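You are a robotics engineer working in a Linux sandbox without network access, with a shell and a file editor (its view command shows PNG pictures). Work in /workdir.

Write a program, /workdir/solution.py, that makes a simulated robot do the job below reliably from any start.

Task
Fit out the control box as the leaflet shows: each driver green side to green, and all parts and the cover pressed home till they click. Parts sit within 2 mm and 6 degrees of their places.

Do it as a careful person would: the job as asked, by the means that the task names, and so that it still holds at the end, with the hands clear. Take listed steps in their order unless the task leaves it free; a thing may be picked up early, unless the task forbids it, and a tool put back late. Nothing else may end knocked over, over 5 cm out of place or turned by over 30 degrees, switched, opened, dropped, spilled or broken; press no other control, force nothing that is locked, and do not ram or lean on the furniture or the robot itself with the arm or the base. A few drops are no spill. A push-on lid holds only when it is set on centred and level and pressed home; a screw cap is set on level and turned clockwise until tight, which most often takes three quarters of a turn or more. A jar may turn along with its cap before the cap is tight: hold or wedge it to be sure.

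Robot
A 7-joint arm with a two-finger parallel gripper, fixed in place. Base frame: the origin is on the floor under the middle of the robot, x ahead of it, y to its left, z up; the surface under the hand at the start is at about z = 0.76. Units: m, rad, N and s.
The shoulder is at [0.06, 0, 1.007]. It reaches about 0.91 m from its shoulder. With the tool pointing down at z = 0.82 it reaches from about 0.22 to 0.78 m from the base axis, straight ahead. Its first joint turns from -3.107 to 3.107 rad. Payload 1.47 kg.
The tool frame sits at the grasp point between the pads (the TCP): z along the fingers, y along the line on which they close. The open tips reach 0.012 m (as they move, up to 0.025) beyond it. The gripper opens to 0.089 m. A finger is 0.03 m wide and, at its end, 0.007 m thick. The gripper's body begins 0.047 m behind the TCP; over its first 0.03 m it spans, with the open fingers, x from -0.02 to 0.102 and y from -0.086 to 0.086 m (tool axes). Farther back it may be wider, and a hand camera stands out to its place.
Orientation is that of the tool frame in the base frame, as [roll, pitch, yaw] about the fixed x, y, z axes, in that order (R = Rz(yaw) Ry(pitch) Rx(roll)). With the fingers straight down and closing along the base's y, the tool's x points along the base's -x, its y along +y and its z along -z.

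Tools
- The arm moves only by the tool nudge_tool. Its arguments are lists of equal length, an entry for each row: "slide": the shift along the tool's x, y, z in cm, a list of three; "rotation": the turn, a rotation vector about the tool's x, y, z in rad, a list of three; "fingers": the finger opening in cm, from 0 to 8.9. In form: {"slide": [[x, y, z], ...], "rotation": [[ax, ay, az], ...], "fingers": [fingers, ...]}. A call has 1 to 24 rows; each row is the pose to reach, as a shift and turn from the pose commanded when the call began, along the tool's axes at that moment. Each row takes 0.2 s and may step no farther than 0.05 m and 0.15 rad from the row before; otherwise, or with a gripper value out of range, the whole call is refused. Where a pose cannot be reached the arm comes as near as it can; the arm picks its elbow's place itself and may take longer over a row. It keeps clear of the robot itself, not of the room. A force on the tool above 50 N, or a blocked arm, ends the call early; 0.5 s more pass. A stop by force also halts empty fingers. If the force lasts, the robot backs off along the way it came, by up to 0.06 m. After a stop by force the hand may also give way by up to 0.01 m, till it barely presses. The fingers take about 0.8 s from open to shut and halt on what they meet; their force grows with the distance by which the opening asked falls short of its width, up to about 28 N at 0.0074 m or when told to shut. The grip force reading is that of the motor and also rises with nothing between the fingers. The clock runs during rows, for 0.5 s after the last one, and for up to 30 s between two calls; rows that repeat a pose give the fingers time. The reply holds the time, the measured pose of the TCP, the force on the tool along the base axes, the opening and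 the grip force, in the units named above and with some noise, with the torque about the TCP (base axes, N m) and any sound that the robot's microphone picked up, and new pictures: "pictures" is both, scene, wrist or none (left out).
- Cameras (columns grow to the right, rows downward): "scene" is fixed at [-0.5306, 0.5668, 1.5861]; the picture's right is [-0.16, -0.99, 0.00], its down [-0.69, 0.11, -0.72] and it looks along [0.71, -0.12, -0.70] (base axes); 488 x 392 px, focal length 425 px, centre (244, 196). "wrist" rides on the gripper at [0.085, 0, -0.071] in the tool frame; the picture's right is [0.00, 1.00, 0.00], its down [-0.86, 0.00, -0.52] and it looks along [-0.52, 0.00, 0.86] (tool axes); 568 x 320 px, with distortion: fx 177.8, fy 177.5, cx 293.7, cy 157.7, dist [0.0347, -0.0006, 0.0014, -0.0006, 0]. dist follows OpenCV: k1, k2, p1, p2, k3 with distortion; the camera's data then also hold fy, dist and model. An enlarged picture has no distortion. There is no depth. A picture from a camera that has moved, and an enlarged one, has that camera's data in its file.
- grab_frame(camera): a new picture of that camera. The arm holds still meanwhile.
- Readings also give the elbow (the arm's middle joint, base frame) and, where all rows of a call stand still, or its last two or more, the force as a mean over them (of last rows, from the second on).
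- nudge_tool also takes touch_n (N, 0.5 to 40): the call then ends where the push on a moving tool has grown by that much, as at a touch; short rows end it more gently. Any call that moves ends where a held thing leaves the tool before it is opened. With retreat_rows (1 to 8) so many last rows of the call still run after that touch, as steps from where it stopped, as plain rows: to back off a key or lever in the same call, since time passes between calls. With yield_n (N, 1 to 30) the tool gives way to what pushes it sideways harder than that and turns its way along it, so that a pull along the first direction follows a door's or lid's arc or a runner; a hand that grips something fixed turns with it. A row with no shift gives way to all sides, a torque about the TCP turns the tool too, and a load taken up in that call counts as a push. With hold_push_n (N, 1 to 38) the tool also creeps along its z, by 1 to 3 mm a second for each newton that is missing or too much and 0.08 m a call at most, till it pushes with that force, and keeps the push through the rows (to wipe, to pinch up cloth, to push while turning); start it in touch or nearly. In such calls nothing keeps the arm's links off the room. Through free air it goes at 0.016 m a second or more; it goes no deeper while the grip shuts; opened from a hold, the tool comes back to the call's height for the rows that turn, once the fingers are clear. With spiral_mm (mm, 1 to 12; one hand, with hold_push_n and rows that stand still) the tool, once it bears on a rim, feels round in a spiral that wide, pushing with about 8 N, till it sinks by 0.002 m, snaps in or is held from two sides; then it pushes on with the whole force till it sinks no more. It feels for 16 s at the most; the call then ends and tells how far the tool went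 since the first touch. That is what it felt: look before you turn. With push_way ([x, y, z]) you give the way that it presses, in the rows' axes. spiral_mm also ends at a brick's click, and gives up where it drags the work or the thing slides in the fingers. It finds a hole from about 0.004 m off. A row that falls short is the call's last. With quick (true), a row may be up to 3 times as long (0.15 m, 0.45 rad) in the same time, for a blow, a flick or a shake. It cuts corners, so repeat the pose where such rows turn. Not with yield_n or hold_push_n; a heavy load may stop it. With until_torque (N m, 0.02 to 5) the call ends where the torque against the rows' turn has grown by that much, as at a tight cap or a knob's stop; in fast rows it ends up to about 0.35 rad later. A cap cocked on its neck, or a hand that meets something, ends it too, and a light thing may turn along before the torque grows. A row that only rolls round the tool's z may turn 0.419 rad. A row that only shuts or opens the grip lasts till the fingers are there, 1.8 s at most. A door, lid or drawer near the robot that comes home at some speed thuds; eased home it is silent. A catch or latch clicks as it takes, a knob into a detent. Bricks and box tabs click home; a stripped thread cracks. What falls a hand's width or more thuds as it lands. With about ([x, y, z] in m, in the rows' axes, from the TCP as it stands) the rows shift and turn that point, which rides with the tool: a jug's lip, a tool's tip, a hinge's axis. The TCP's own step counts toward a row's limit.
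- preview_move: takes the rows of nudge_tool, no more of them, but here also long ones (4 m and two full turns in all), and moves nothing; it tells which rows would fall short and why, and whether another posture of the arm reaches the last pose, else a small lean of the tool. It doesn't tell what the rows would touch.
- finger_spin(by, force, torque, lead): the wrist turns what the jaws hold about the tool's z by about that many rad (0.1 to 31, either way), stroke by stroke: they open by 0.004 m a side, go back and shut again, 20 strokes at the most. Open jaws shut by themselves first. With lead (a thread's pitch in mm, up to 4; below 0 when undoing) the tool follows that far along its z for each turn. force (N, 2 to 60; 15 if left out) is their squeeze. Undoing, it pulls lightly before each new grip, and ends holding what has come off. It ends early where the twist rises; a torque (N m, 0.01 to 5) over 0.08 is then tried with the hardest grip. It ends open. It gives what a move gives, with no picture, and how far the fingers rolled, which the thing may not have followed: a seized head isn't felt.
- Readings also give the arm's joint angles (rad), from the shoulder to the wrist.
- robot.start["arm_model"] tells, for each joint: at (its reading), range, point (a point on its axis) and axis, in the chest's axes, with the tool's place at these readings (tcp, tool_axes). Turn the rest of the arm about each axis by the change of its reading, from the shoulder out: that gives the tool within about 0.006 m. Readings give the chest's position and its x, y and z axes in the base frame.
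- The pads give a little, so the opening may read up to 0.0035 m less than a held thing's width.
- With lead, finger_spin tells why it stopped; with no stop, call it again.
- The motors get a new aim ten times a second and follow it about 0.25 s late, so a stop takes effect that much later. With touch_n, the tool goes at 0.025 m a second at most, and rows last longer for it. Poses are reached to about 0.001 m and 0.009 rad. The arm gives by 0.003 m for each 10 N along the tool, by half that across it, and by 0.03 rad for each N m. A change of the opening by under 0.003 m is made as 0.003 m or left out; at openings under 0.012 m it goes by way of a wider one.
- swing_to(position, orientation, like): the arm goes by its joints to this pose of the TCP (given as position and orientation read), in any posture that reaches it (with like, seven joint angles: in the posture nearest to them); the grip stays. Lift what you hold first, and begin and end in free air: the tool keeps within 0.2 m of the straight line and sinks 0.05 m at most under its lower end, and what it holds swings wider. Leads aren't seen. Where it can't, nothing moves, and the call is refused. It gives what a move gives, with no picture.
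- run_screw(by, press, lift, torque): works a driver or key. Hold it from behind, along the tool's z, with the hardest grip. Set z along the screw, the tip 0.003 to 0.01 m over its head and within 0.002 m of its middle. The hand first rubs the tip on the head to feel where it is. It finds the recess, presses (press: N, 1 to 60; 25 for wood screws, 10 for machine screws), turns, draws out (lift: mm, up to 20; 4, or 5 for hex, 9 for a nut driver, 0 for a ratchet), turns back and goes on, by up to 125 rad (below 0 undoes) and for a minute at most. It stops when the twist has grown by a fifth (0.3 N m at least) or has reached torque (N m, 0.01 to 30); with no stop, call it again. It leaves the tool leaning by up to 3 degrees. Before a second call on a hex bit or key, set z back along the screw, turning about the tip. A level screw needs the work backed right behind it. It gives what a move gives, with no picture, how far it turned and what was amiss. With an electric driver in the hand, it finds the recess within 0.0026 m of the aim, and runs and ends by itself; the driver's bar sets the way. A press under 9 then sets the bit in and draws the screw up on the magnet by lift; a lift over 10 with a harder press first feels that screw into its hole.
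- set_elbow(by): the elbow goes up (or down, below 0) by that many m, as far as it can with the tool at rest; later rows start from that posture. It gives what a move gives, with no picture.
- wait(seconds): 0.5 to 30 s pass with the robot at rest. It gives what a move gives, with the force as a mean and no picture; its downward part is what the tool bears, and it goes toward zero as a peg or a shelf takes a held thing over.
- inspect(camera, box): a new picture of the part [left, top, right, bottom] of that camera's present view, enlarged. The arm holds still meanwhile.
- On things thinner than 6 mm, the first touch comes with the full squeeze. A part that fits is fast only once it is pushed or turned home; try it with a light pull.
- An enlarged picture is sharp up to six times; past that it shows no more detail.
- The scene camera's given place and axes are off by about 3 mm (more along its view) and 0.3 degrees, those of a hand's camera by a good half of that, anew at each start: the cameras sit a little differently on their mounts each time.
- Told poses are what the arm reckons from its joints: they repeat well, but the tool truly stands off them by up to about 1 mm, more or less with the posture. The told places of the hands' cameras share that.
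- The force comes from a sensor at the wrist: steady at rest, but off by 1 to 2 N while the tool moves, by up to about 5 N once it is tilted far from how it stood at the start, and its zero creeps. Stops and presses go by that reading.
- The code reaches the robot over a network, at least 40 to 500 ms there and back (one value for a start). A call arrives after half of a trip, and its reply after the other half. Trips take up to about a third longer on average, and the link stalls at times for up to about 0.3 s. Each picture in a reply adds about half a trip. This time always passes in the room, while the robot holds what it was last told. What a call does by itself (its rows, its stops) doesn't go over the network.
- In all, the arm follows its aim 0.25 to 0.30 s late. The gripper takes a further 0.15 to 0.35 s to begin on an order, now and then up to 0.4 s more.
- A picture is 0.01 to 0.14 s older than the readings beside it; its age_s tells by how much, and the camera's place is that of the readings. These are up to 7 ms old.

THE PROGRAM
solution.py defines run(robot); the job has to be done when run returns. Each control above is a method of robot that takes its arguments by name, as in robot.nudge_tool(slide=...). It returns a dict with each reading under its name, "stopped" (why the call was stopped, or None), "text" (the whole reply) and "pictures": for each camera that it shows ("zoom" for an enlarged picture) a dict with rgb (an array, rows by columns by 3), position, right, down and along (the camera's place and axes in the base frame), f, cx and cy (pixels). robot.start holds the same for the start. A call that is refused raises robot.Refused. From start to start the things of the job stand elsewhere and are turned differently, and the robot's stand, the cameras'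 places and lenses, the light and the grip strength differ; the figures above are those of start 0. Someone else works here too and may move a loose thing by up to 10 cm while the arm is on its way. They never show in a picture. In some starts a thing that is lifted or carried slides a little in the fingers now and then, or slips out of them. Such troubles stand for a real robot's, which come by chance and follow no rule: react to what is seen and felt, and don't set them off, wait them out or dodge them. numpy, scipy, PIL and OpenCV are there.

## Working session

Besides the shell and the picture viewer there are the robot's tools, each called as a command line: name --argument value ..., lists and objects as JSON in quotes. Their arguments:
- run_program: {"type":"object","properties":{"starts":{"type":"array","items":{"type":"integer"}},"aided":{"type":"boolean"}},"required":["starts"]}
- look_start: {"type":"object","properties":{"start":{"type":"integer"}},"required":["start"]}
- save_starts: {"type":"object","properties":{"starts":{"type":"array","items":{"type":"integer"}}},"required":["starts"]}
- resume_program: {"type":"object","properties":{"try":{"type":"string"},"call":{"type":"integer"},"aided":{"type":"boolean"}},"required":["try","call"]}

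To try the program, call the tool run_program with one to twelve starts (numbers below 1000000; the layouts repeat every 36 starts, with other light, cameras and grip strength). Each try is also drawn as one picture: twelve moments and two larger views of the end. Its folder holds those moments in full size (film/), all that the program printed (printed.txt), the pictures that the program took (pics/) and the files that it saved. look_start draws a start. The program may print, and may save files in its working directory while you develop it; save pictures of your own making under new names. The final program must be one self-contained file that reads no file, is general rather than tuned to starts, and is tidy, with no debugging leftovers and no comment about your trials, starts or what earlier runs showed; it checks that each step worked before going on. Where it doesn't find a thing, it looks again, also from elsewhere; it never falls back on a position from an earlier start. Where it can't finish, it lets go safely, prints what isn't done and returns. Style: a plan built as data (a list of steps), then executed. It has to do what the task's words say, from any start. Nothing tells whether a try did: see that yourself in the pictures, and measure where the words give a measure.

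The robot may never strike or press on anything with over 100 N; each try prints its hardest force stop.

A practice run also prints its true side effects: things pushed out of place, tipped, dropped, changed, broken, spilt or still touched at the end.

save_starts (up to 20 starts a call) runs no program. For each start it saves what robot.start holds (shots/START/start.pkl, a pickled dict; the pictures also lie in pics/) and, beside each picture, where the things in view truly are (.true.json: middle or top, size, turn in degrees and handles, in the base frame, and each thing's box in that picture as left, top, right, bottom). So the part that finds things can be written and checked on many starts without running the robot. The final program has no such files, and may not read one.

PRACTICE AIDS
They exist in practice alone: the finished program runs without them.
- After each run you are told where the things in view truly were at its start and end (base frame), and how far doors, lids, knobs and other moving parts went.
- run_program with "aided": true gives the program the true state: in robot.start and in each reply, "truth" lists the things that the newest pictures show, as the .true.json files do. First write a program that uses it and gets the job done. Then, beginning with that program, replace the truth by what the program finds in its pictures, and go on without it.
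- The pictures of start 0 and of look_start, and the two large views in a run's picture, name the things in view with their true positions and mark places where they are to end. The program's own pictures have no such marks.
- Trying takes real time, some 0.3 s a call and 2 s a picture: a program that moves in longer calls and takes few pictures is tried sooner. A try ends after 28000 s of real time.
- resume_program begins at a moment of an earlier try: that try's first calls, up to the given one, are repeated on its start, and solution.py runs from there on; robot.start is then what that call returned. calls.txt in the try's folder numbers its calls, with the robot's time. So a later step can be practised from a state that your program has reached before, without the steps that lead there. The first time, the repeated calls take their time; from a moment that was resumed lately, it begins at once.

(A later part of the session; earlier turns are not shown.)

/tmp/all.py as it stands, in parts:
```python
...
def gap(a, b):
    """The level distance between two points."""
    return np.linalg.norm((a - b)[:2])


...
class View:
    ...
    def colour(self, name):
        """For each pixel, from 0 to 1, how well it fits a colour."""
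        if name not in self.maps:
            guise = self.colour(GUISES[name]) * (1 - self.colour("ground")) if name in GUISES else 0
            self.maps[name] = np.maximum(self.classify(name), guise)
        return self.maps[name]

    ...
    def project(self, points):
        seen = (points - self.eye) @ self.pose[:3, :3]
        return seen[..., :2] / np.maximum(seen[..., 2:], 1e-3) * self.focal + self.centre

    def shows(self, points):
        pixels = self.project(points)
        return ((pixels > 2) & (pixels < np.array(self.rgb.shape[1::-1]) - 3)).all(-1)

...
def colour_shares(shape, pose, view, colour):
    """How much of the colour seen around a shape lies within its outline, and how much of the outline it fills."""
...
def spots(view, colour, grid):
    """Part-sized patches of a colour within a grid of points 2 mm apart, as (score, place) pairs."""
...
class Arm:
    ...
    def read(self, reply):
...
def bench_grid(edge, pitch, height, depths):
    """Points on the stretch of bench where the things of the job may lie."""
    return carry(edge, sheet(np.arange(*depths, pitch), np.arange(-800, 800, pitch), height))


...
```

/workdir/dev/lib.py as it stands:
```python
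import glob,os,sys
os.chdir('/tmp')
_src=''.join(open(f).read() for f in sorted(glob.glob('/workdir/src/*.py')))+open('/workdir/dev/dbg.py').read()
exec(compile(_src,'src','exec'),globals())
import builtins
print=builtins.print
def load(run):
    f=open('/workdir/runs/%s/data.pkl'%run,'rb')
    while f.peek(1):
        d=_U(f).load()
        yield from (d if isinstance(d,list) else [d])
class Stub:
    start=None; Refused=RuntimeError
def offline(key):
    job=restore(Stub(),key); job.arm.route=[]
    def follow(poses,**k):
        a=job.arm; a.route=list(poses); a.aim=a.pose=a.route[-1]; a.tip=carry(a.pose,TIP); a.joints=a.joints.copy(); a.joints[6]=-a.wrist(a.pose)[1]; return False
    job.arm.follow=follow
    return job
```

```bash
cd /workdir && sed -n '114,146p;279,298p' runs/043_start23/log.txt | cut -c1-150; ls runs/043_start23/pics | wc -l; cat dev/show.py dev/zp.py
```

```text
>> fit the extruder driver [t=1057 call 460]
== ck 55058_460
  examine [722. 394. 768.] 0.01 [716. 406. 788.] tilt 83 head -28 err 43.4,-19 pic 29
  examine [762.  86. 768.] 0.00 [711.  65. 797.] tilt 174 head 2  pic 30
  examine [770. 346. 768.] 0.02 [785. 385. 771.] tilt 75 head 99  pic 31
   survey
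  examine [538. 310. 768.] 0.01 [535. 306. 771.] tilt 101 head 71  pic 32
  examine [662. 380. 768.] 0.00 [658. 406. 793.] tilt 82 head -22 err 69.6,-20 pic 33
   survey
  examine [726. 272. 768.] 0.00 [732. 279. 791.] tilt 121 head 112 err 86.1,19 pic 34
  examine [762.  -6. 768.] 0.00   pic 34
  examine [880. 200. 768.] 0.00   pic 34
  examine [900. 200. 768.] 0.01 [881. 218. 797.] tilt 116 head -170  pic 35
  examine [778. 388. 768.] 0.02 [774. 403. 770.] tilt 26 head -4  pic 36
  examine [ 800. -386.  768.] 0.00 [ 810. -371.  774.] tilt 59 head -111  pic 37
>>   the extruder driver is nowhere to be seen [t=1322 call 577]
== ck 55058_579
  examine [504. 526. 768.] 0.00   pic 37
  examine [517. 665. 768.] 0.01 [510. 689. 770.] tilt 97 head -176  pic 38
  examine [532. 548. 768.] 0.00   pic 38
  examine [523. 669. 768.] 0.00   pic 38
  examine [730. 158. 768.] 0.00 [730. 154. 771.] tilt 95 head 97  pic 39
   survey
  examine [780. 428. 768.] 0.00 [858. 453. 771.] tilt 120 head 105  pic 40
  examine [808. 400. 768.] 0.00 [815. 428. 773.] tilt 83 head -38  pic 41
   survey
  examine [644. -58. 768.] 0.00   pic 41
  examine [764.  86. 768.] 0.00 [762.  91. 771.] tilt 79 head -104  pic 42
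  examine [712. 360. 768.] 0.15 [712. 360. 768.] tilt 102 head 55 err 1.7,0 pic 43
  examine [770. 356. 768.] 0.00 [807. 355. 768.] tilt 102 head 167 err 86.5,0 pic 44
  examine [ 926. -120.  768.] 0.00 [ 908. -119.  803.] tilt 89 head -86  pic 45
>>   the extruder driver is nowhere to be seen [t=1625 call 707]
== ck 55058_709
>>   the extruder driver is nowhere to be seen [t=3816 call 1710]
== ck 55058_1712
  examine [710. 402. 768.] 0.31 [707. 359. 768.] tilt 102 head 57 err 1.5,0 pic 96
   grasp 3.1 tip [713. 368. 766.] z [ 0.16  0.25 -0.96] cam -2.2 open 30/20 cov 0.75 strain 0.6 risk 0.0 0.0
   gripped w 20.3 held [ 9.3 -0.  19.9]
   weight -0.05
  examine [ 573. -442.  767.] 0.59 [ 580. -441.  768.] tilt 102 head -163 err 1.8,0 pic 97
   gripped w 20.3 held [-5.5  0.  25.8]
  examine [ 587. -441.  771.] 0.51 [ 587. -441.  766.] tilt 0 head 62 err 0.9,0 pic 98
   grasp -2.8 tip [ 587. -441.  766.] z [-0.  0. -1.] cam -2.1 open 30/20 cov 0.90 strain 0.1 risk 0.0 0.0
   gripped w 20.3 held [-0.3  0.  24.7]
   weight 0.48
   held 0.47 d [ 0.3  0.  -0.3] [ 0.1  0.3 -0.2] tilt 0.1/0 err [-0. -0.  0.] pic 99
   box True 0.50 d [-0.3  0.1  0.1] [-0. -0.  0.]
   box True 0.48 d [ 0.1  0.  -0.3] [-0.1 -0.  -0. ]
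   held 0.44 d [ 0.2 -0.1 -0.3] [-0.2  0.3 -0.1] tilt 0.4/0 err [-1. -1. -1.] pic 100
   held 0.42 d [ 0.3  0.  -0.3] [-0.1  0.2 -0.2] tilt 0.6/0 err [-1. -1. -0.] pic 101
   rim d [-0.3 -0.   0.3]
   press (True, np.float64(6.2)) z0 793.1 0.3@2 0.8@4 1.2@6 1.6@9 1.6@12 1.8@15 1.9@18 2.5@19 6.5@17 side 5
   sits True share 0.88 sup 0.31 [ 1.  1. -1.] pic 102
1820
# show.py run/i ...: both views with the pose found now
exec(open('/workdir/dev/lib.py').read())
for a in sys.argv[1:]:
    run,i=a.split('/'); d=list(load(run))[int(i)]
    s,pose=_fp(d['shape'],d['views'],d['near'],d['things'],[])
    for v in d['views']: _overlay(v,[(d['shape'],pose)],carry(pose,d['shape'].middle),48,out=300,label='%s %.2f'%(a[4:],s))
PICS+=[0*PICS[0]]*(-len(PICS)%4)
cv2.imwrite('/tmp/m.png',np.concatenate([np.concatenate(PICS[i:i+4],1) for i in range(0,len(PICS),4)]))
import sys,cv2,json,glob,numpy as np
# zp.py run t0 t1 [stride] -> /tmp/m.png : the program's own pictures between two robot times
run,t0,t1=sys.argv[1],float(sys.argv[2]),float(sys.argv[3]); st=int(sys.argv[4]) if len(sys.argv)>4 else 1
T={int(l.split()[0]):float(l.split()[1]) for l in open('/workdir/runs/%s/calls.txt'%run)}
ims=[]
for f in sorted(glob.glob('/workdir/runs/%s/pics/*zoom.png'%run),key=lambda f:int(f.split('/')[-1].split('_')[0])):
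    n=int(f.split('/')[-1].split('_')[0]); t=T.get(n-1,-1)
    if t0<=t<=t1:
        im=cv2.resize(cv2.imread(f),(256,144),interpolation=cv2.INTER_AREA)
        for c,w in (((0,0,0),3),((255,255,255),1)): cv2.putText(im,'%d %.0fs'%(n,t),(3,13),0,0.42,c,w)
        ims.append(im)
ims=ims[::st][:48]; ims+=[0*ims[0]]*(-len(ims)%6)
cv2.imwrite('/tmp/m.png',np.concatenate([np.concatenate(ims[i:i+6],1) for i in range(0,len(ims),6)]))
```

View /workdir/runs/043_start23/film.png

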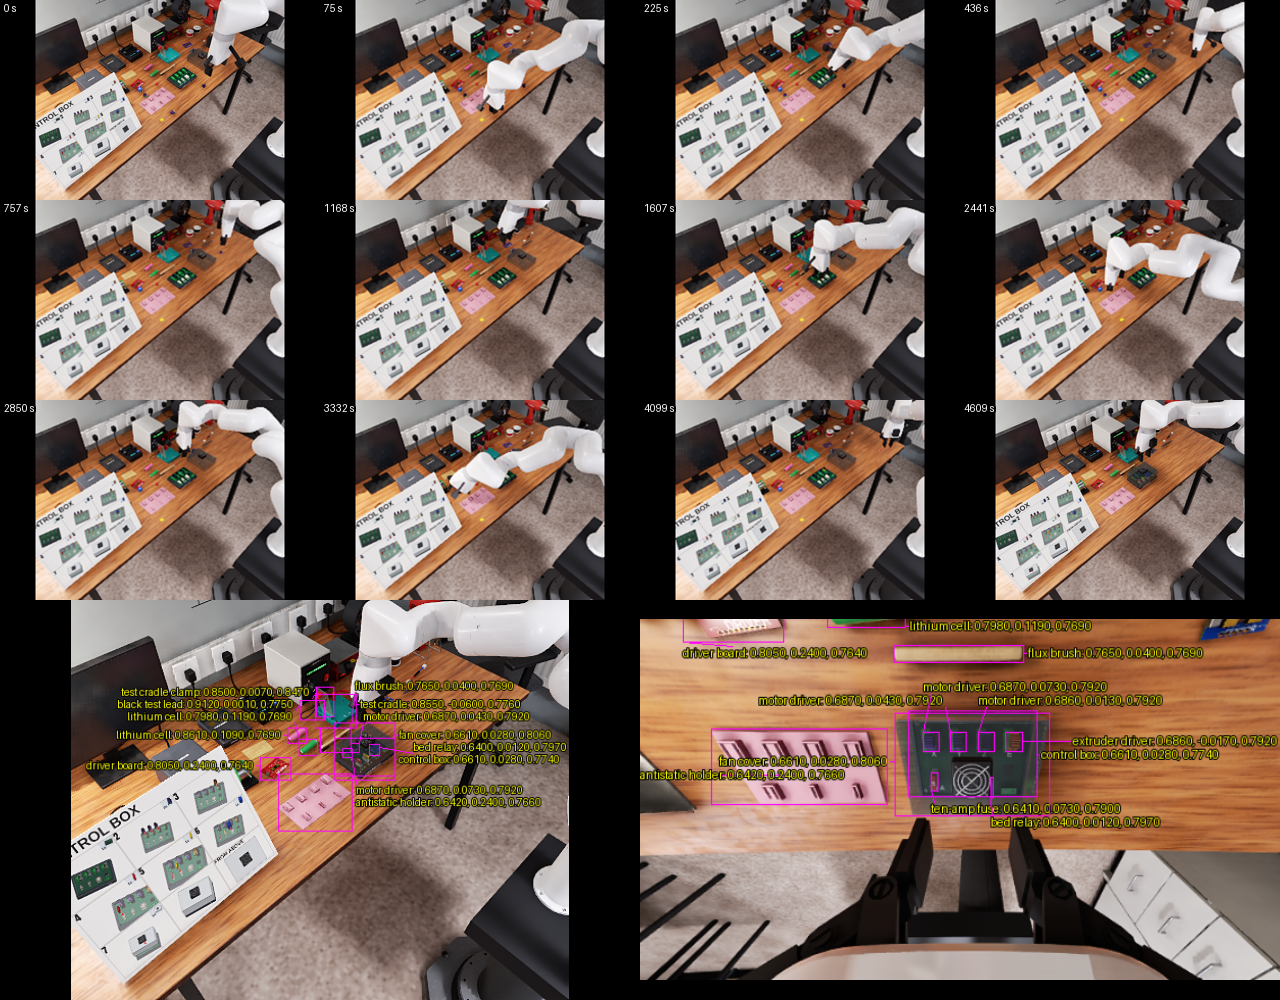

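```bash
cd /workdir && grep -n "examine" runs/043_start23/log.txt | grep "err [0-9]\.\|\[7[012][0-9]. 3[4-9]" | cut -c1-140; cat > /tmp/v.py <<'E'
exec(open('/workdir/dev/lib.py').read())
P=np.array([711,362,768.])
job=offline('55058_460'); ims=[]
def crop(v,size=160,out=300):
    c=v.project(P); h=size/2*v.focal/np.linalg.norm(P-v.eye); sc=out/2/h
    M=np.array([[sc,0,out/2-sc*c[0]],[0,sc,out/2-sc*c[1]]])
    a=cv2.warpAffine((v.rgb[...,::-1]*255).clip(0,255).astype(np.uint8),M,(out,out),flags=cv2.INTER_CUBIC)
    b=cv2.warpAffine((np.dstack([v.colour('ground'),v.colour('green'),v.colour('orange')])*255).astype(np.uint8),M,(out,out))
    return np.concatenate([a,b])
for v in job.room.details:
    if v.shows(P[None])[0]: ims.append(crop(v)); print([(round(float(s)),p.round()) for s,p in spots(v,'orange',bench_grid(job.room.edge,2,8,(0,560)))])
n=0
for k,d in enumerate(load('043_start23')):
    if d.get('kind')=='pose' and gap(d['near'],P)<15 and n<2:
        n+=1; print(k,d['result'][0],[colour_shares(d['shape'],d['result'][1],v,'orange') for v in d['views']])
        ims+=[crop(v,70) for v in d['views']][:2 if n==1 else 1]
cv2.imwrite('/tmp/m.png',np.concatenate(ims,1))
E
python3 /tmp/v.py
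```

```text
7:  examine [528. 244. 768.] 0.53 [527. 235. 768.] tilt 102 head 89 err 0.5,0 pic 0
12:  examine [ 574. -441.  767.] 0.50 [ 585. -447.  768.] tilt 102 head -158 err 1.4,0 pic 1
14:  examine [ 589. -441.  771.] 0.56 [ 589. -440.  765.] tilt 0 head 67 err 1.3,0 pic 2
21:  examine [ 589. -440.  771.] 0.56 [ 590. -440.  766.] tilt 0 head 66 err 1.2,0 pic 3
36:  examine [534. -16. 768.] 0.57 [541. -21. 768.] tilt 102 head 149 err 1.2,0 pic 8
43:  examine [ 572. -363.  767.] 0.43 [ 544. -319.  768.] tilt 102 head -98 err 1.0,0 pic 9
47:  examine [ 573. -363.  767.] 0.65 [ 578. -360.  768.] tilt 102 head -155 err 1.1,0 pic 10
49:  examine [ 588. -360.  771.] 0.48 [ 589. -359.  765.] tilt 0 head -154 err 0.6,0 pic 11
57:  examine [ 588. -361.  771.] 0.37 [ 585. -361.  765.] tilt 0 head -91 err 1.2,0 pic 12
71:  examine [714. 266. 768.] 0.49 [706. 268. 768.] tilt 102 head -12 err 1.3,0 pic 17
79:  examine [ 678. -381.  768.] 0.37 [ 686. -377.  771.] tilt 95 head -145 err 1.5,0 pic 18
83:  examine [ 682. -381.  770.] 0.41 [ 652. -319.  770.] tilt 95 head -141 err 1.0,0 pic 19
87:  examine [ 573. -363.  770.] 0.49 [ 578. -361.  770.] tilt 95 head -154 err 1.2,0 pic 20
89:  examine [ 588. -360.  771.] 0.49 [ 588. -360.  765.] tilt 0 head 118 err 0.6,0 pic 21
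96:  examine [ 588. -360.  771.] 0.52 [ 585. -343.  768.] tilt 102 head 119 err 1.0,0 pic 22
100:  examine [ 573. -362.  767.] 0.66 [ 578. -360.  768.] tilt 102 head -155 err 1.3,0 pic 23
102:  examine [ 587. -360.  771.] 0.47 [ 588. -360.  766.] tilt 0 head -154 err 1.3,0 pic 24
116:  examine [722. 394. 768.] 0.01 [716. 406. 788.] tilt 83 head -28 err 43.4,-19 pic 29
142:  examine [712. 360. 768.] 0.15 [712. 360. 768.] tilt 102 head 55 err 1.7,0 pic 43
149:  examine [726. 394. 768.] 0.00 [731. 412. 770.] tilt 95 head 133 err 51.3,-7 pic 48
159:  examine [714. 360. 768.] 0.22 [711. 359. 768.] tilt 102 head 56 err 2.4,0 pic 53
160:  examine [714. 360. 768.] 0.03 [734. 393. 771.] tilt 101 head -85 err 28.3,-1 pic 54
245:  examine [708. 398. 768.] 0.01 [713. 408. 794.] tilt 84 head -36 err 47.5,-18 pic 84
271:  examine [716. 312. 768.] 0.27 [707. 359. 768.] tilt 102 head 58 err 1.8,0 pic 93
281:  examine [710. 402. 768.] 0.31 [707. 359. 768.] tilt 102 head 57 err 1.5,0 pic 96
285:  examine [ 573. -442.  767.] 0.59 [ 580. -441.  768.] tilt 102 head -163 err 1.8,0 pic 97
287:  examine [ 587. -441.  771.] 0.51 [ 587. -441.  766.] tilt 0 head 62 err 0.9,0 pic 98
301:  examine [730. 160. 768.] 0.47 [724. 158. 762.] tilt 86 head 27 err 1.6,-1 pic 103
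305:  examine [ 575. -441.  762.] 0.73 [ 578. -440.  762.] tilt 86 head -163 err 1.1,-1 pic 104
318:  examine [536. 310. 768.] 0.65 [529. 311. 762.] tilt 86 head -13 err 1.3,-1 pic 109
322:  examine [ 575. -441.  762.] 0.85 [ 578. -440.  762.] tilt 86 head -163 err 0.9,-1 pic 110
335:  examine [758. 258. 768.] 0.43 [747. 262. 766.] tilt 90 head -16 err 2.4,0 pic 115
339:  examine [ 569. -443.  768.] 0.62 [ 579. -440.  767.] tilt 90 head -163 err 1.9,0 pic 116
[(86, array([722., 394., 768.])), (50, array([762.,  86., 768.])), (42, array([770., 346., 768.])), (32, array([806., 392., 768.])), (28, array([666., 380., 768.])), (24, array([718., 310., 768.]))]
40 0.29404605768148184 [(np.float32(0.1216383), np.float32(0.12200633)), (np.float32(0.5800094), np.float32(0.20923345))]
50 0.30328119369698736 [(np.float32(0.4820139), np.float32(0.21147613)), (np.float32(0.5259392), np.float32(0.42250058))]
```

View /tmp/m.png

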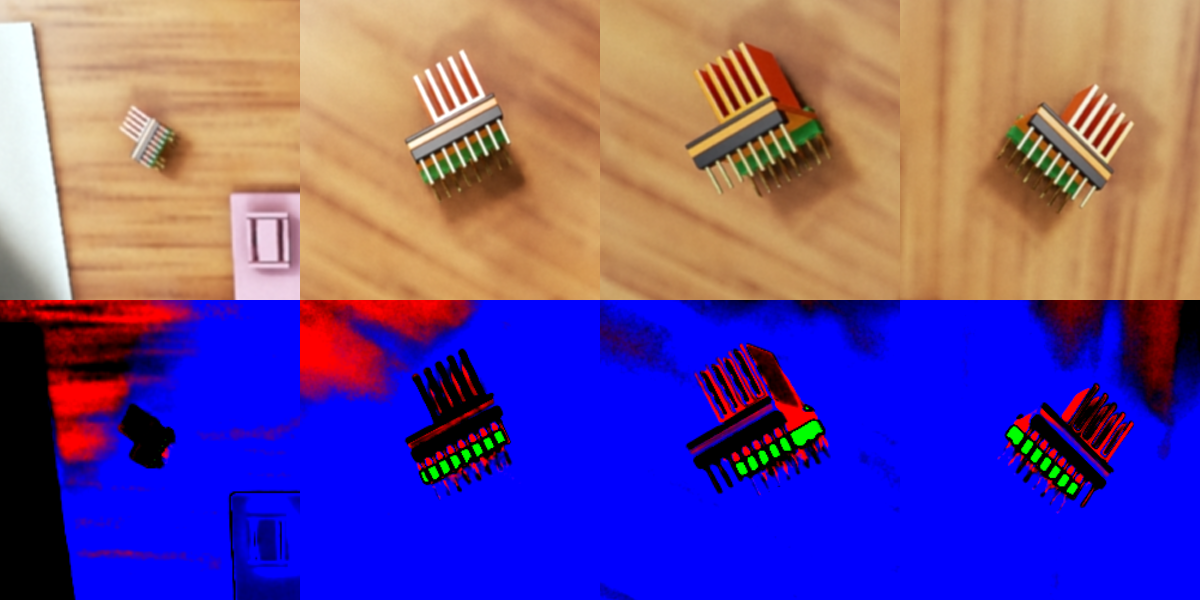

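```bash
cd /workdir; ls; wc -l src/*
```

```text
__pycache__
ck
dev
old
pics
runs
shots
solution.py
src
start0
  180 src/a_geom.py
   71 src/b_shapes.py
  408 src/c_vision.py
  261 src/d_arm.py
  310 src/e_room.py
  472 src/f_hand.py
  225 src/g_job.py
   39 src/z_main.py
 1966 total
```

```bash
cd /workdir; cat src/c_vision.py
```

```text
# ---------------------------------------------------------------- pictures

# Each colour: middle and half width of its hue (degrees), then ranges of saturation and brightness.
COLOURS = {
    "purple": (274, 22, 0.33, 2, 0.1, 2),
    "lilac": (276, 18, 0.16, 2, 0.55, 2),
    "peach": (37, 9, 0.15, 0.62, 0.85, 2),
    "red": (357, 11, 0.55, 2, 0.25, 2),
    "yellow": (51, 10, 0.5, 2, 0.5, 2),
    "blue": (219, 16, 0.45, 2, 0.15, 2),
    "green": (120, 34, 0.42, 2, 0.2, 2),
    "teal": (178, 16, 0.5, 2, 0.3, 2),
    "board": (150, 24, 0.4, 2, 0.06, 0.5),
    "black": (0, 200, -1, 0.5, -1, 0.36),
    "dark": (0, 200, -1, 2, -1, 0.17),
    "white": (0, 200, -1, 0.27, 0.45, 2),
    "smoke": (24, 30, 0.1, 0.58, 0.2, 0.62),
    "tan": (25, 9, 0.53, 0.9, 0.35, 2),
    "pink": (332, 26, 0.12, 0.5, 0.35, 2),
}
# What else a colour may look like, in deep shade or in glare.
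GUISES = {"black": "dark", "purple": "lilac", "orange": "peach"}
# Colours close to the bench's: ranges of hue and richness, counted from the wood nearby.
NEAR_WOOD = {"wood": (-9, 8, -0.18, 0.13), "orange": (-13, 14, 0.11, 2), "brass": (8, 38, -0.4, 0.15)}


def within(value, low, high, blur):
    return np.clip(np.minimum(value - low, high - value) / (2 * blur) + 0.5, 0, 1)


def camera_pose(picture):
    pose = shift(1000 * np.array(picture["position"]))
    pose[:3, :3] = Rotation.from_matrix(np.array([picture[k] for k in ("right", "down", "along")]).T).as_matrix()
    return pose


class View:
    """A picture without distortion, with the camera's pose and the things known to be in its way."""

    def __init__(self, picture, told, mount, gain, others=()):
        self.told, self.pose, self.others = told, told @ mount, others
        self.focal, self.centre = picture["f"], np.array([picture["cx"], picture["cy"]]) - 0.5
        self.rgb = cv2.GaussianBlur(picture["rgb"] * np.float32(gain / 255), (0, 0), 0.7)
        self.tones = np.sqrt(self.rgb)
        hue, self.saturation, self.brightness = cv2.split(cv2.cvtColor(self.rgb, cv2.COLOR_RGB2HSV))
        self.hue = hue - 18 * (self.brightness - 0.7)
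        self.richness = self.saturation + 0.3 * self.brightness
        self.maps = {}

    @property
    def eye(self):
        return self.pose[:3, 3]

    def colour(self, name):
        """For each pixel, from 0 to 1, how well it fits a colour."""
        if name not in self.maps:
            guise = self.colour(GUISES[name]) * (1 - self.colour("ground")) if name in GUISES else 0
            self.maps[name] = np.maximum(self.classify(name), guise)
        return self.maps[name]

    def beyond_wood(self, values, usual):
        """How far the values lie above those of the wood around each pixel."""
        tan = self.colour("tan") * (np.abs(self.richness - 0.89) < 0.11)
        return values - (cv2.blur(values * tan, (151, 151)) + 0.03 * usual) / (cv2.blur(tan, (151, 151)) + 0.03)

    def classify(self, name):
        if name == "ground":
            return np.maximum(self.colour("wood"), self.colour("pink"))
        if name in NEAR_WOOD:
            hue = self.beyond_wood(self.hue, 25)
            richness = self.beyond_wood(self.richness, 0.88)
            return (within(hue, *NEAR_WOOD[name][:2], 2.5) * within(richness, *NEAR_WOOD[name][2:], 0.04)
                    * (1 - self.colour("dark")))
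        middle, half, *ranges = COLOURS[name]
        return (within(wrap(self.hue - middle, 360), -half, half, 3) * within(self.saturation, *ranges[:2], 0.06)
                * within(self.brightness, *ranges[2:], 0.05))

    def evidence(self, name):
        """For each pixel, how much it speaks for (1) or against (-1) a surface of that colour."""
        if (name,) not in self.maps:
            other = (1 - self.colour("ground")) * (0.45 + 0.7 * self.colour("dark"))
            self.maps[name,] = np.maximum(2 * self.colour(name), other) - 1
        return self.maps[name,]

    def project(self, points):
        seen = (points - self.eye) @ self.pose[:3, :3]
        return seen[..., :2] / np.maximum(seen[..., 2:], 1e-3) * self.focal + self.centre

    def shows(self, points):
        pixels = self.project(points)
        return ((pixels > 2) & (pixels < np.array(self.rgb.shape[1::-1]) - 3)).all(-1)

    def outline(self, shape, pose):
        """A picture that is 1 within a thing's outline, and a little beyond."""
        hull = cv2.convexHull(np.int32(np.clip(self.project(carry(pose, shape.corners)), -9999, 9999)))
        return cv2.polylines(cv2.fillConvexPoly(np.zeros_like(self.hue), hull, 1.0), [hull], True, 1.0, 4)

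    def uncovered(self, name):
        """A colour where it doesn't belong to one of the known things."""
        known = [self.outline(shape, pose) for shape, pose in self.others if name in shape.colours]
        return self.colour(name) * (1 - np.max(known + [np.zeros_like(self.hue)], 0))

    def sample(self, image, points):
        """The image's values where a table of points is seen; 0 outside the picture."""
        pixels = self.project(points).astype(np.float32)
        return cv2.remap(image, pixels[..., 0], pixels[..., 1], cv2.INTER_LINEAR)


# ---------------------------------------------------------------- fitting shapes to pictures

Matches = namedtuple("Matches", "points normals offsets weights")


def depth_of(things, eye, rays):
    """Distance, in ray lengths, to the nearest of some (shape, pose) pairs."""
    hits = [shape.cast(carry(inverse(pose), eye), rays @ pose[:3, :3])[0] for shape, pose in things]
    return np.min(hits + [np.full(len(rays), np.inf)], 0)


def visible_edges(view, shape, pose):
    """Points on the edges in sight: place, direction, normal, and the colours on both sides."""
    eye = carry(inverse(pose), view.eye)
    rays = shape.edge_points - eye
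    normals = np.cross(shape.edge_ways, unit(rays))
    keep = np.flatnonzero(view.shows(carry(pose, shape.edge_points)) & (np.linalg.norm(normals, axis=1) > 0.3))
    keep = keep[shape.cast(eye, rays[keep])[0] > 0.9997]
    rays, normals, ways = rays[keep], unit(normals[keep]), shape.edge_ways[keep]
    colours, faces, clear = [], [], True
    for side in (-0.25, 0.25):
        _, block, face = shape.cast(eye, rays + side * normals)
        colours.append(np.where(block < 0, -1, shape.colour[block]))
        faces.append(face)
        clear &= depth_of(view.others, view.eye, (rays + 3 * side * normals) @ pose[:3, :3].T) > 1
    keep = clear & ((colours[0] != colours[1]) | ((faces[0] != faces[1]) & (colours[0] >= 0)))
    return (carry(pose, eye + rays[keep]), ways[keep] @ pose[:3, :3].T, normals[keep] @ pose[:3, :3].T,
            colours[0][keep], colours[1][keep])


def match_edges(view, shape, pose, reach):
    """How far, across each edge in sight, the best fitting edge of the picture lies."""
    points, ways, normals, before, after = visible_edges(view, shape, pose)
    if not len(points):
        return Matches(points, normals, np.zeros(0), np.zeros(0))
    pixel = np.linalg.norm(points.mean(0) - view.eye) / view.focal
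    step = max(pixel / 2, reach / 14)
    count = max(int(reach / step), 2)
    offsets = np.arange(-count - 5, count + 6) * step
    lines = points[:, None] + offsets[:, None] * normals[:, None]
    tones = sum(view.sample(view.tones, lines + k * pixel * ways[:, None]) for k in (-2, 0, 2)) / 3
    slope = np.linalg.norm(tones[:, 5:-3] - tones[:, 3:-5], axis=2)
    fits = np.array([view.sample(view.colour(name), lines) for name in shape.colours])
    rows = np.arange(len(points))
    one, other = fits[before, rows], fits[after, rows]
    one, other = np.where(before[:, None] < 0, 1 - other, one), np.where(after[:, None] < 0, 1 - one, other)
    agree = (0.3 + np.maximum(one[:, :-10], one[:, 2:-8])) * (0.3 + np.maximum(other[:, 10:], other[:, 8:-2])) / 1.69
    left, middle, right = slope[:, :-2], slope[:, 1:-1], slope[:, 2:]
    quality = ((middle >= left) & (middle >= right)) * middle / (middle + 0.03) * agree
    best = (quality * np.exp(-(offsets[5:-5] / max(reach, 2 * step)) ** 2)).argmax(1)
    left, middle, right = left[rows, best], middle[rows, best], right[rows, best]
    found = offsets[best + 5] + step * np.clip((right - left) / (2 * (2 * middle - left - right) + 1e-6), -1, 1)
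    return Matches(points, normals, found, quality[rows, best] * np.where(before == after, 0.4, 1))


def motion_rows(matches, frame):
    """How each match's offset changes with a small shift and turn along and about a frame's axes."""
    normals = matches.normals @ frame[:3, :3]
    return np.c_[normals, np.cross(carry(inverse(frame), matches.points), normals)]


def robust_step(rows, offsets, weights, scale, slack, drift):
    """The small motion that best explains the offsets, held back by a prior of the given slack."""
    step, prior = np.zeros(rows.shape[1]), 1 / np.asarray(slack, float) ** 2
    for _ in range(5):
        trust = weights / (1 + ((offsets - rows @ step) / scale) ** 2) / (4 * scale) ** 2
        step = np.linalg.solve((rows.T * trust) @ rows + np.diag(prior), (rows.T * trust) @ offsets - prior * drift)
    return step


def moved(pose, step):
    return pose @ shift(step[:3]) @ turn(step[3:])


FREE = (20, 20, 20, 0.5, 0.5, 0.5)
RESTING = (20, 20, 0.5, 1e-4, 1e-4, 0.5)
FLAT = (20, 20, 0.01, 1e-4, 1e-4, 0.5)


def fit(shape, pose, views, reaches, slack=FREE, level=False):
    """The pose near the given one at which the shape's edges lie on those of the pictures.

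    The slack says how freely it may shift and turn, in its own axes or else in the room's.
    """
    drift = np.zeros(6)
    for reach in reaches:
        matches = Matches(*map(np.concatenate, zip(*[match_edges(v, shape, pose, reach) for v in views])))
        frame = shift(carry(pose, shape.middle)) if level else pose @ shift(shape.middle)
        step = robust_step(motion_rows(matches, frame), matches.offsets, matches.weights, reach / 3, slack, drift)
        pose, drift = moved(frame, step) @ inverse(frame) @ pose, drift + step
    return pose


def support(shape, pose, views, reach=0.6):
    """How well, from 0 to 1, the pictures bear out the shape's edges."""
    matches = Matches(*map(np.concatenate, zip(*[match_edges(v, shape, pose, reach) for v in views])))
    return (matches.weights * np.exp(-(matches.offsets / (0.7 * reach)) ** 2)).sum() / (len(matches.weights) + 10)


def facing(eye, point):
    """A frame at a point with its z away from the eye."""
    frame = shift(point)
    along = unit(point - eye)
    across = unit(np.cross(along, X if abs(along[0]) < 0.9 else Y))
    frame[:3, :3] = np.array([across, np.cross(along, across), along]).T
    return frame


def square(count, pitch):
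    steps = (np.arange(count) - (count - 1) / 2) * pitch
    return sheet(steps, steps, 0)


def colour_score(shape, pose, view):
    """The evidence for the shape's colours, summed over its outline, per mm squared."""
    pitch = shape.radius / 16
    points = carry(facing(view.eye, carry(pose, shape.middle)), square(34, pitch))
    rays = (points - view.eye).reshape(-1, 3)
    hit, block, _ = shape.cast(carry(inverse(pose), view.eye), rays @ pose[:3, :3])
    seen = np.flatnonzero(np.isfinite(hit) & view.shows(view.eye + rays))
    values = np.array([view.sample(view.evidence(name), points).ravel() for name in shape.colours])
    return values[shape.colour[block[seen]], seen].sum() * pitch ** 2


def colour_rating(shape, pose, views):
    """The evidence for the shape's colours, on the scale of the support for its edges."""
    return 0.25 * sum(colour_score(shape, pose, view) for view in views) / shape.radius ** 2


@lru_cache(None)
def portraits(shape):
    """Small pictures of a shape's colours from all round, and the frames that they were drawn in."""
    k = np.arange(200) + 0.5
    up = 1 - k / 100
    ways = np.c_[np.sqrt(1 - up ** 2) * np.cos(2.4 * k), np.sqrt(1 - up ** 2) * np.sin(2.4 * k), up]
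    frames, pictures = [], []
    for eye in shape.middle + 175 * ways:
        frames.append(facing(eye, shape.middle))
        _, block, _ = shape.cast(eye, carry(frames[-1], square(48, shape.radius / 24)).reshape(-1, 3) - eye)
        colours = np.where(block < 0, -1, shape.colour[block]).reshape(24, 2, 24, 2)
        pictures.append([(colours == c).mean((1, 3)) for c in range(len(shape.colours))])
    return frames, np.array(pictures, np.float32).reshape(len(frames), -1)


def rough_poses(shape, view, near, count):
    """The unlike poses, near a point, in which the shape's colours fit the picture best."""
    frames, pictures = portraits(shape)
    pitch, slide = shape.radius / 12, 8
    maps = [cv2.GaussianBlur(view.evidence(name), (0, 0), 1.2) for name in shape.colours]
    found = []
    for roll in np.arange(36) * np.pi / 18:
        frame = facing(view.eye, near) @ turn(roll * Z)
        patch = np.array([view.sample(m, carry(frame, square(24 + 2 * slide, pitch))) for m in maps])
        windows = sliding_window_view(patch, (24, 24), (1, 2)).transpose(1, 2, 0, 3, 4)
        scores = pictures @ windows.reshape(-1, pictures.shape[1]).T
        for k in np.argsort(-scores.max(1))[:12]:
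            offset = (np.array(divmod(scores[k].argmax(), 2 * slide + 1)) - slide) * pitch
            found.append((scores[k].max(), frame @ shift([*offset, 0]) @ inverse(frames[k])))
    poses = []
    for _, pose in sorted(found, key=lambda f: -f[0]):
        if len(poses) < count and all(np.trace(pose[:3, :3].T @ p[:3, :3]) < 2.85 for p in poses):
            poses.append(pose)
    return poses


def colour_shares(shape, pose, view, colour):
    """How much of the colour seen around a shape lies within its outline, and how much of the outline it fills."""
    points = carry(facing(view.eye, carry(pose, shape.middle)), square(50, shape.radius / 16))
    rays = (points - view.eye).reshape(-1, 3)
    seen = view.sample(view.uncovered(colour), points).ravel()
    inside = seen[np.isfinite(depth_of([(shape, pose)], view.eye, rays))]
    return inside.sum() / (seen.sum() + 10), inside.sum() / (len(inside) + 1)


def find_pose(shape, views, near, things, expected):
    """How well the pictures show a loose part near a point, among known things, and its pose."""
    def along_sight(pose, view, floor):
        way = unit(carry(pose, shape.middle) - view.eye)
        return shift(way * (floor - shape.lowest(pose)) / way[2]) @ pose

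    def rated(pose, slack, bonus, give=1.5):
        pose = fit(shape, pose, views, (2.5, 1.8, 1.2, 0.8), slack, level=True)
        corners = carry(pose, shape.corners)
        sunk = np.clip((surface(things, corners) - corners[:, 2]).max() - give, 0, 5)
        score = bonus * support(shape, pose, views) - 0.04 * sunk
        return score + colour_rating(shape, pose, views), score, pose

    def tried(pose, view):
        floor = surface(things, carry(pose, [shape.middle]))[0]
        rest = along_sight(shape.settled(pose, shape.lowest(pose)), view, floor)
        return [rated(pose, FREE, 1), rated(rest, RESTING, 1.15)]

    results = [rated(pose, RESTING, 1.5, PIN + 1.5) for pose in expected]
    lowest = surface(things, near + square(3, 12).reshape(-1, 3)).min()
    for view in views:
        for pose in rough_poses(shape, view, near, 4):
            poses = [along_sight(pose, view, lowest + rise) for rise in (0, 3, 6, 10, 15, 20, 26)]
            results += tried(max(poses, key=lambda p: colour_rating(shape, p, views)), view)
    best = max(results, key=lambda result: result[0])[2]
    for axis, view in product((X, Y, Z), views):
        results += tried(best @ turn_about(shape.middle, np.pi * axis), view)
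    dice = np.random.default_rng(0)
    for k in range(24):
        results.sort(key=lambda result: -result[0])
        pose = results[k % 3][2]
        jolt = shift(dice.normal(0, (0.8, 0.8, 2))) @ turn_about(carry(pose, shape.middle), dice.normal(0, 0.1, 3))
        results += tried(jolt @ pose, views[k % 2])
    return max(results, key=lambda result: result[0])[1:]


def peaks(scores, spacing, count):
    """The indices of the highest points of a map, each some way from the others."""
    scores, found = scores.copy(), []
    for _ in range(count):
        i, j = np.unravel_index(scores.argmax(), scores.shape)
        found.append((i, j))
        scores[max(i - spacing, 0):i + spacing + 1, max(j - spacing, 0):j + spacing + 1] = -np.inf
    return found


def standing_poses(shape, view, grid, count):
    """The likeliest poses of a big thing on the bench, within a grid of points 4 mm apart."""
    raised = grid + Z * 0.75 * shape.hi[:, 2].max()
    maps = [view.sample(view.evidence(name), raised) for name in shape.colours]
    maps.append(0.5 * view.sample(view.colour("ground") - 0.5, grid))
    margin, eye = int(shape.radius / 4) + 2, 3000 * Z
    maps = [np.pad(m, margin) for m in maps]
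    yaws, scores = np.arange(72) * np.pi / 36, []
    for yaw in yaws:
        points = carry(turn(-yaw * Z), square(2 * margin + 1, 4))
        block = shape.cast(eye, points.reshape(-1, 3) - eye)[1].reshape(points.shape[:2])
        colours = np.where(block < 0, len(shape.colours), shape.colour[block])
        colours[np.linalg.norm(points, axis=2) > 4 * margin] = -1
        scores.append(sum(cv2.matchTemplate(m, np.float32(colours == k), cv2.TM_CCORR) for k, m in enumerate(maps)))
    scores, grid_yaw = np.array(scores), heading(grid[1, 0] - grid[0, 0])
    return [shift(grid[i, j]) @ turn(Z * (grid_yaw + yaws[scores[:, i, j].argmax()]))
            for i, j in peaks(scores.max(0), 15, count)]


def spots(view, colour, grid):
    """Part-sized patches of a colour within a grid of points 2 mm apart, as (score, place) pairs."""
    seen = view.sample(view.uncovered(colour), grid)
    _, patch, sizes, _ = cv2.connectedComponentsWithStats(cv2.dilate(np.uint8(seen > 0.5), np.ones((2, 2))))
    seen[(patch > 0) & (sizes[patch, 2:4].max(2) > 22)] *= 0.2
    radii = 2 * np.linalg.norm(square(29, 1), axis=2)
    ring = within(radii, 19, 27, 1)
    scores = (cv2.filter2D(seen, -1, 4 * within(radii, -9, 13, 4))
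              * (0.15 + cv2.filter2D(view.sample(view.colour("ground"), grid), -1, ring / ring.sum()) ** 2))
    scores *= scores >= cv2.dilate(scores, np.ones((5, 5)))
    return [(scores[p], grid[p]) for p in peaks(scores, 9, 6) if scores[p] > 8]


def perched_poses(views, near):
    """Poses of the cover as it may lie aslant on something near a point, found from its fan's white grille."""
    radii = 2 * np.linalg.norm(square(29, 1), axis=2)
    disc, ring = within(radii, -9, 17, 1), within(radii, 21, 27, 1)
    grids = np.array([near * [1, 1, 0] + Z * (BENCH + height) + square(130, 2) for height in range(56, 104, 2)])
    scores = []
    for view in views:
        wires = np.maximum(view.tones.min(2) - cv2.GaussianBlur(view.tones.min(2), (0, 0), 4), 0)
        scores.append([cv2.filter2D(view.sample(wires, g), -1, disc / disc.sum() - ring / ring.sum()) for g in grids])
    grille, slants = grids.reshape(-1, 3)[np.min(scores, 0).argmax()], np.arange(-4, 5) * 0.13
    poses = [shift(grille) @ turn(slant) @ turn(yaw * Z) @ shift(-58 * Z)
             for slant, yaw in product(lattice(slants, slants, [0]), np.arange(18) * np.pi / 18)]
    poses = [pose for pose in poses if -5 < COVER.lowest(pose) - BENCH < (22 if pose[2, 2] > 0.999 else 6)]
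    poses.sort(key=lambda pose: -support(COVER, pose, views, 4))
    return [fit(COVER, pose, views, (6, 4, 3, 2, 1.5, 1), (5, 5, 5, 0.2, 0.2, 0.2)) for pose in poses[:8]]


def front_edge(view):
    """A frame on the bench's front edge, x pointing into the bench, and the edge's contrast."""
    chroma = view.saturation * within(view.hue, 10, 40, 3)
    lines = sheet(np.arange(250, 760, 4), np.arange(-450, 451, 10), BENCH)
    found = []
    for angle in np.radians(np.arange(-80, 81)):
        points = carry(turn(angle * Z), lines)
        values, seen = view.sample(chroma, points), view.shows(points)
        step = ((values[3:] - values[:-3]) * (seen[3:] & seen[:-3])).mean(1)
        found.append((step.max(), angle, 256 + 4 * step.argmax()))
    contrast, angle, distance = max(found)
    return turn(angle * Z) @ shift([distance, 0, BENCH]), contrast


def calibrate(shape, pose, views):
    """The error of the camera's mount, found together with the pose of a thing on the bench."""
    mount, drift = np.eye(4), np.zeros(12)
    slack = FLAT + (2, 2, 3, 0.004, 0.004, 0.004)
    for reach in (5, 4, 3, 2, 1.5, 1, 0.8, 0.6):
        rows, offsets, weights = [], [], []
        for view in views:
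            view.pose = view.told @ mount
            matches = match_edges(view, shape, pose, reach)
            rows.append(np.c_[motion_rows(matches, pose), -motion_rows(matches, view.pose)])
            offsets.append(matches.offsets)
            weights.append(matches.weights / 4)
        step = robust_step(*map(np.concatenate, (rows, offsets, weights)), reach / 3, slack, drift)
        pose, mount, drift = moved(pose, step[:6]), moved(mount, step[6:]), drift + step
    return pose, mount
```

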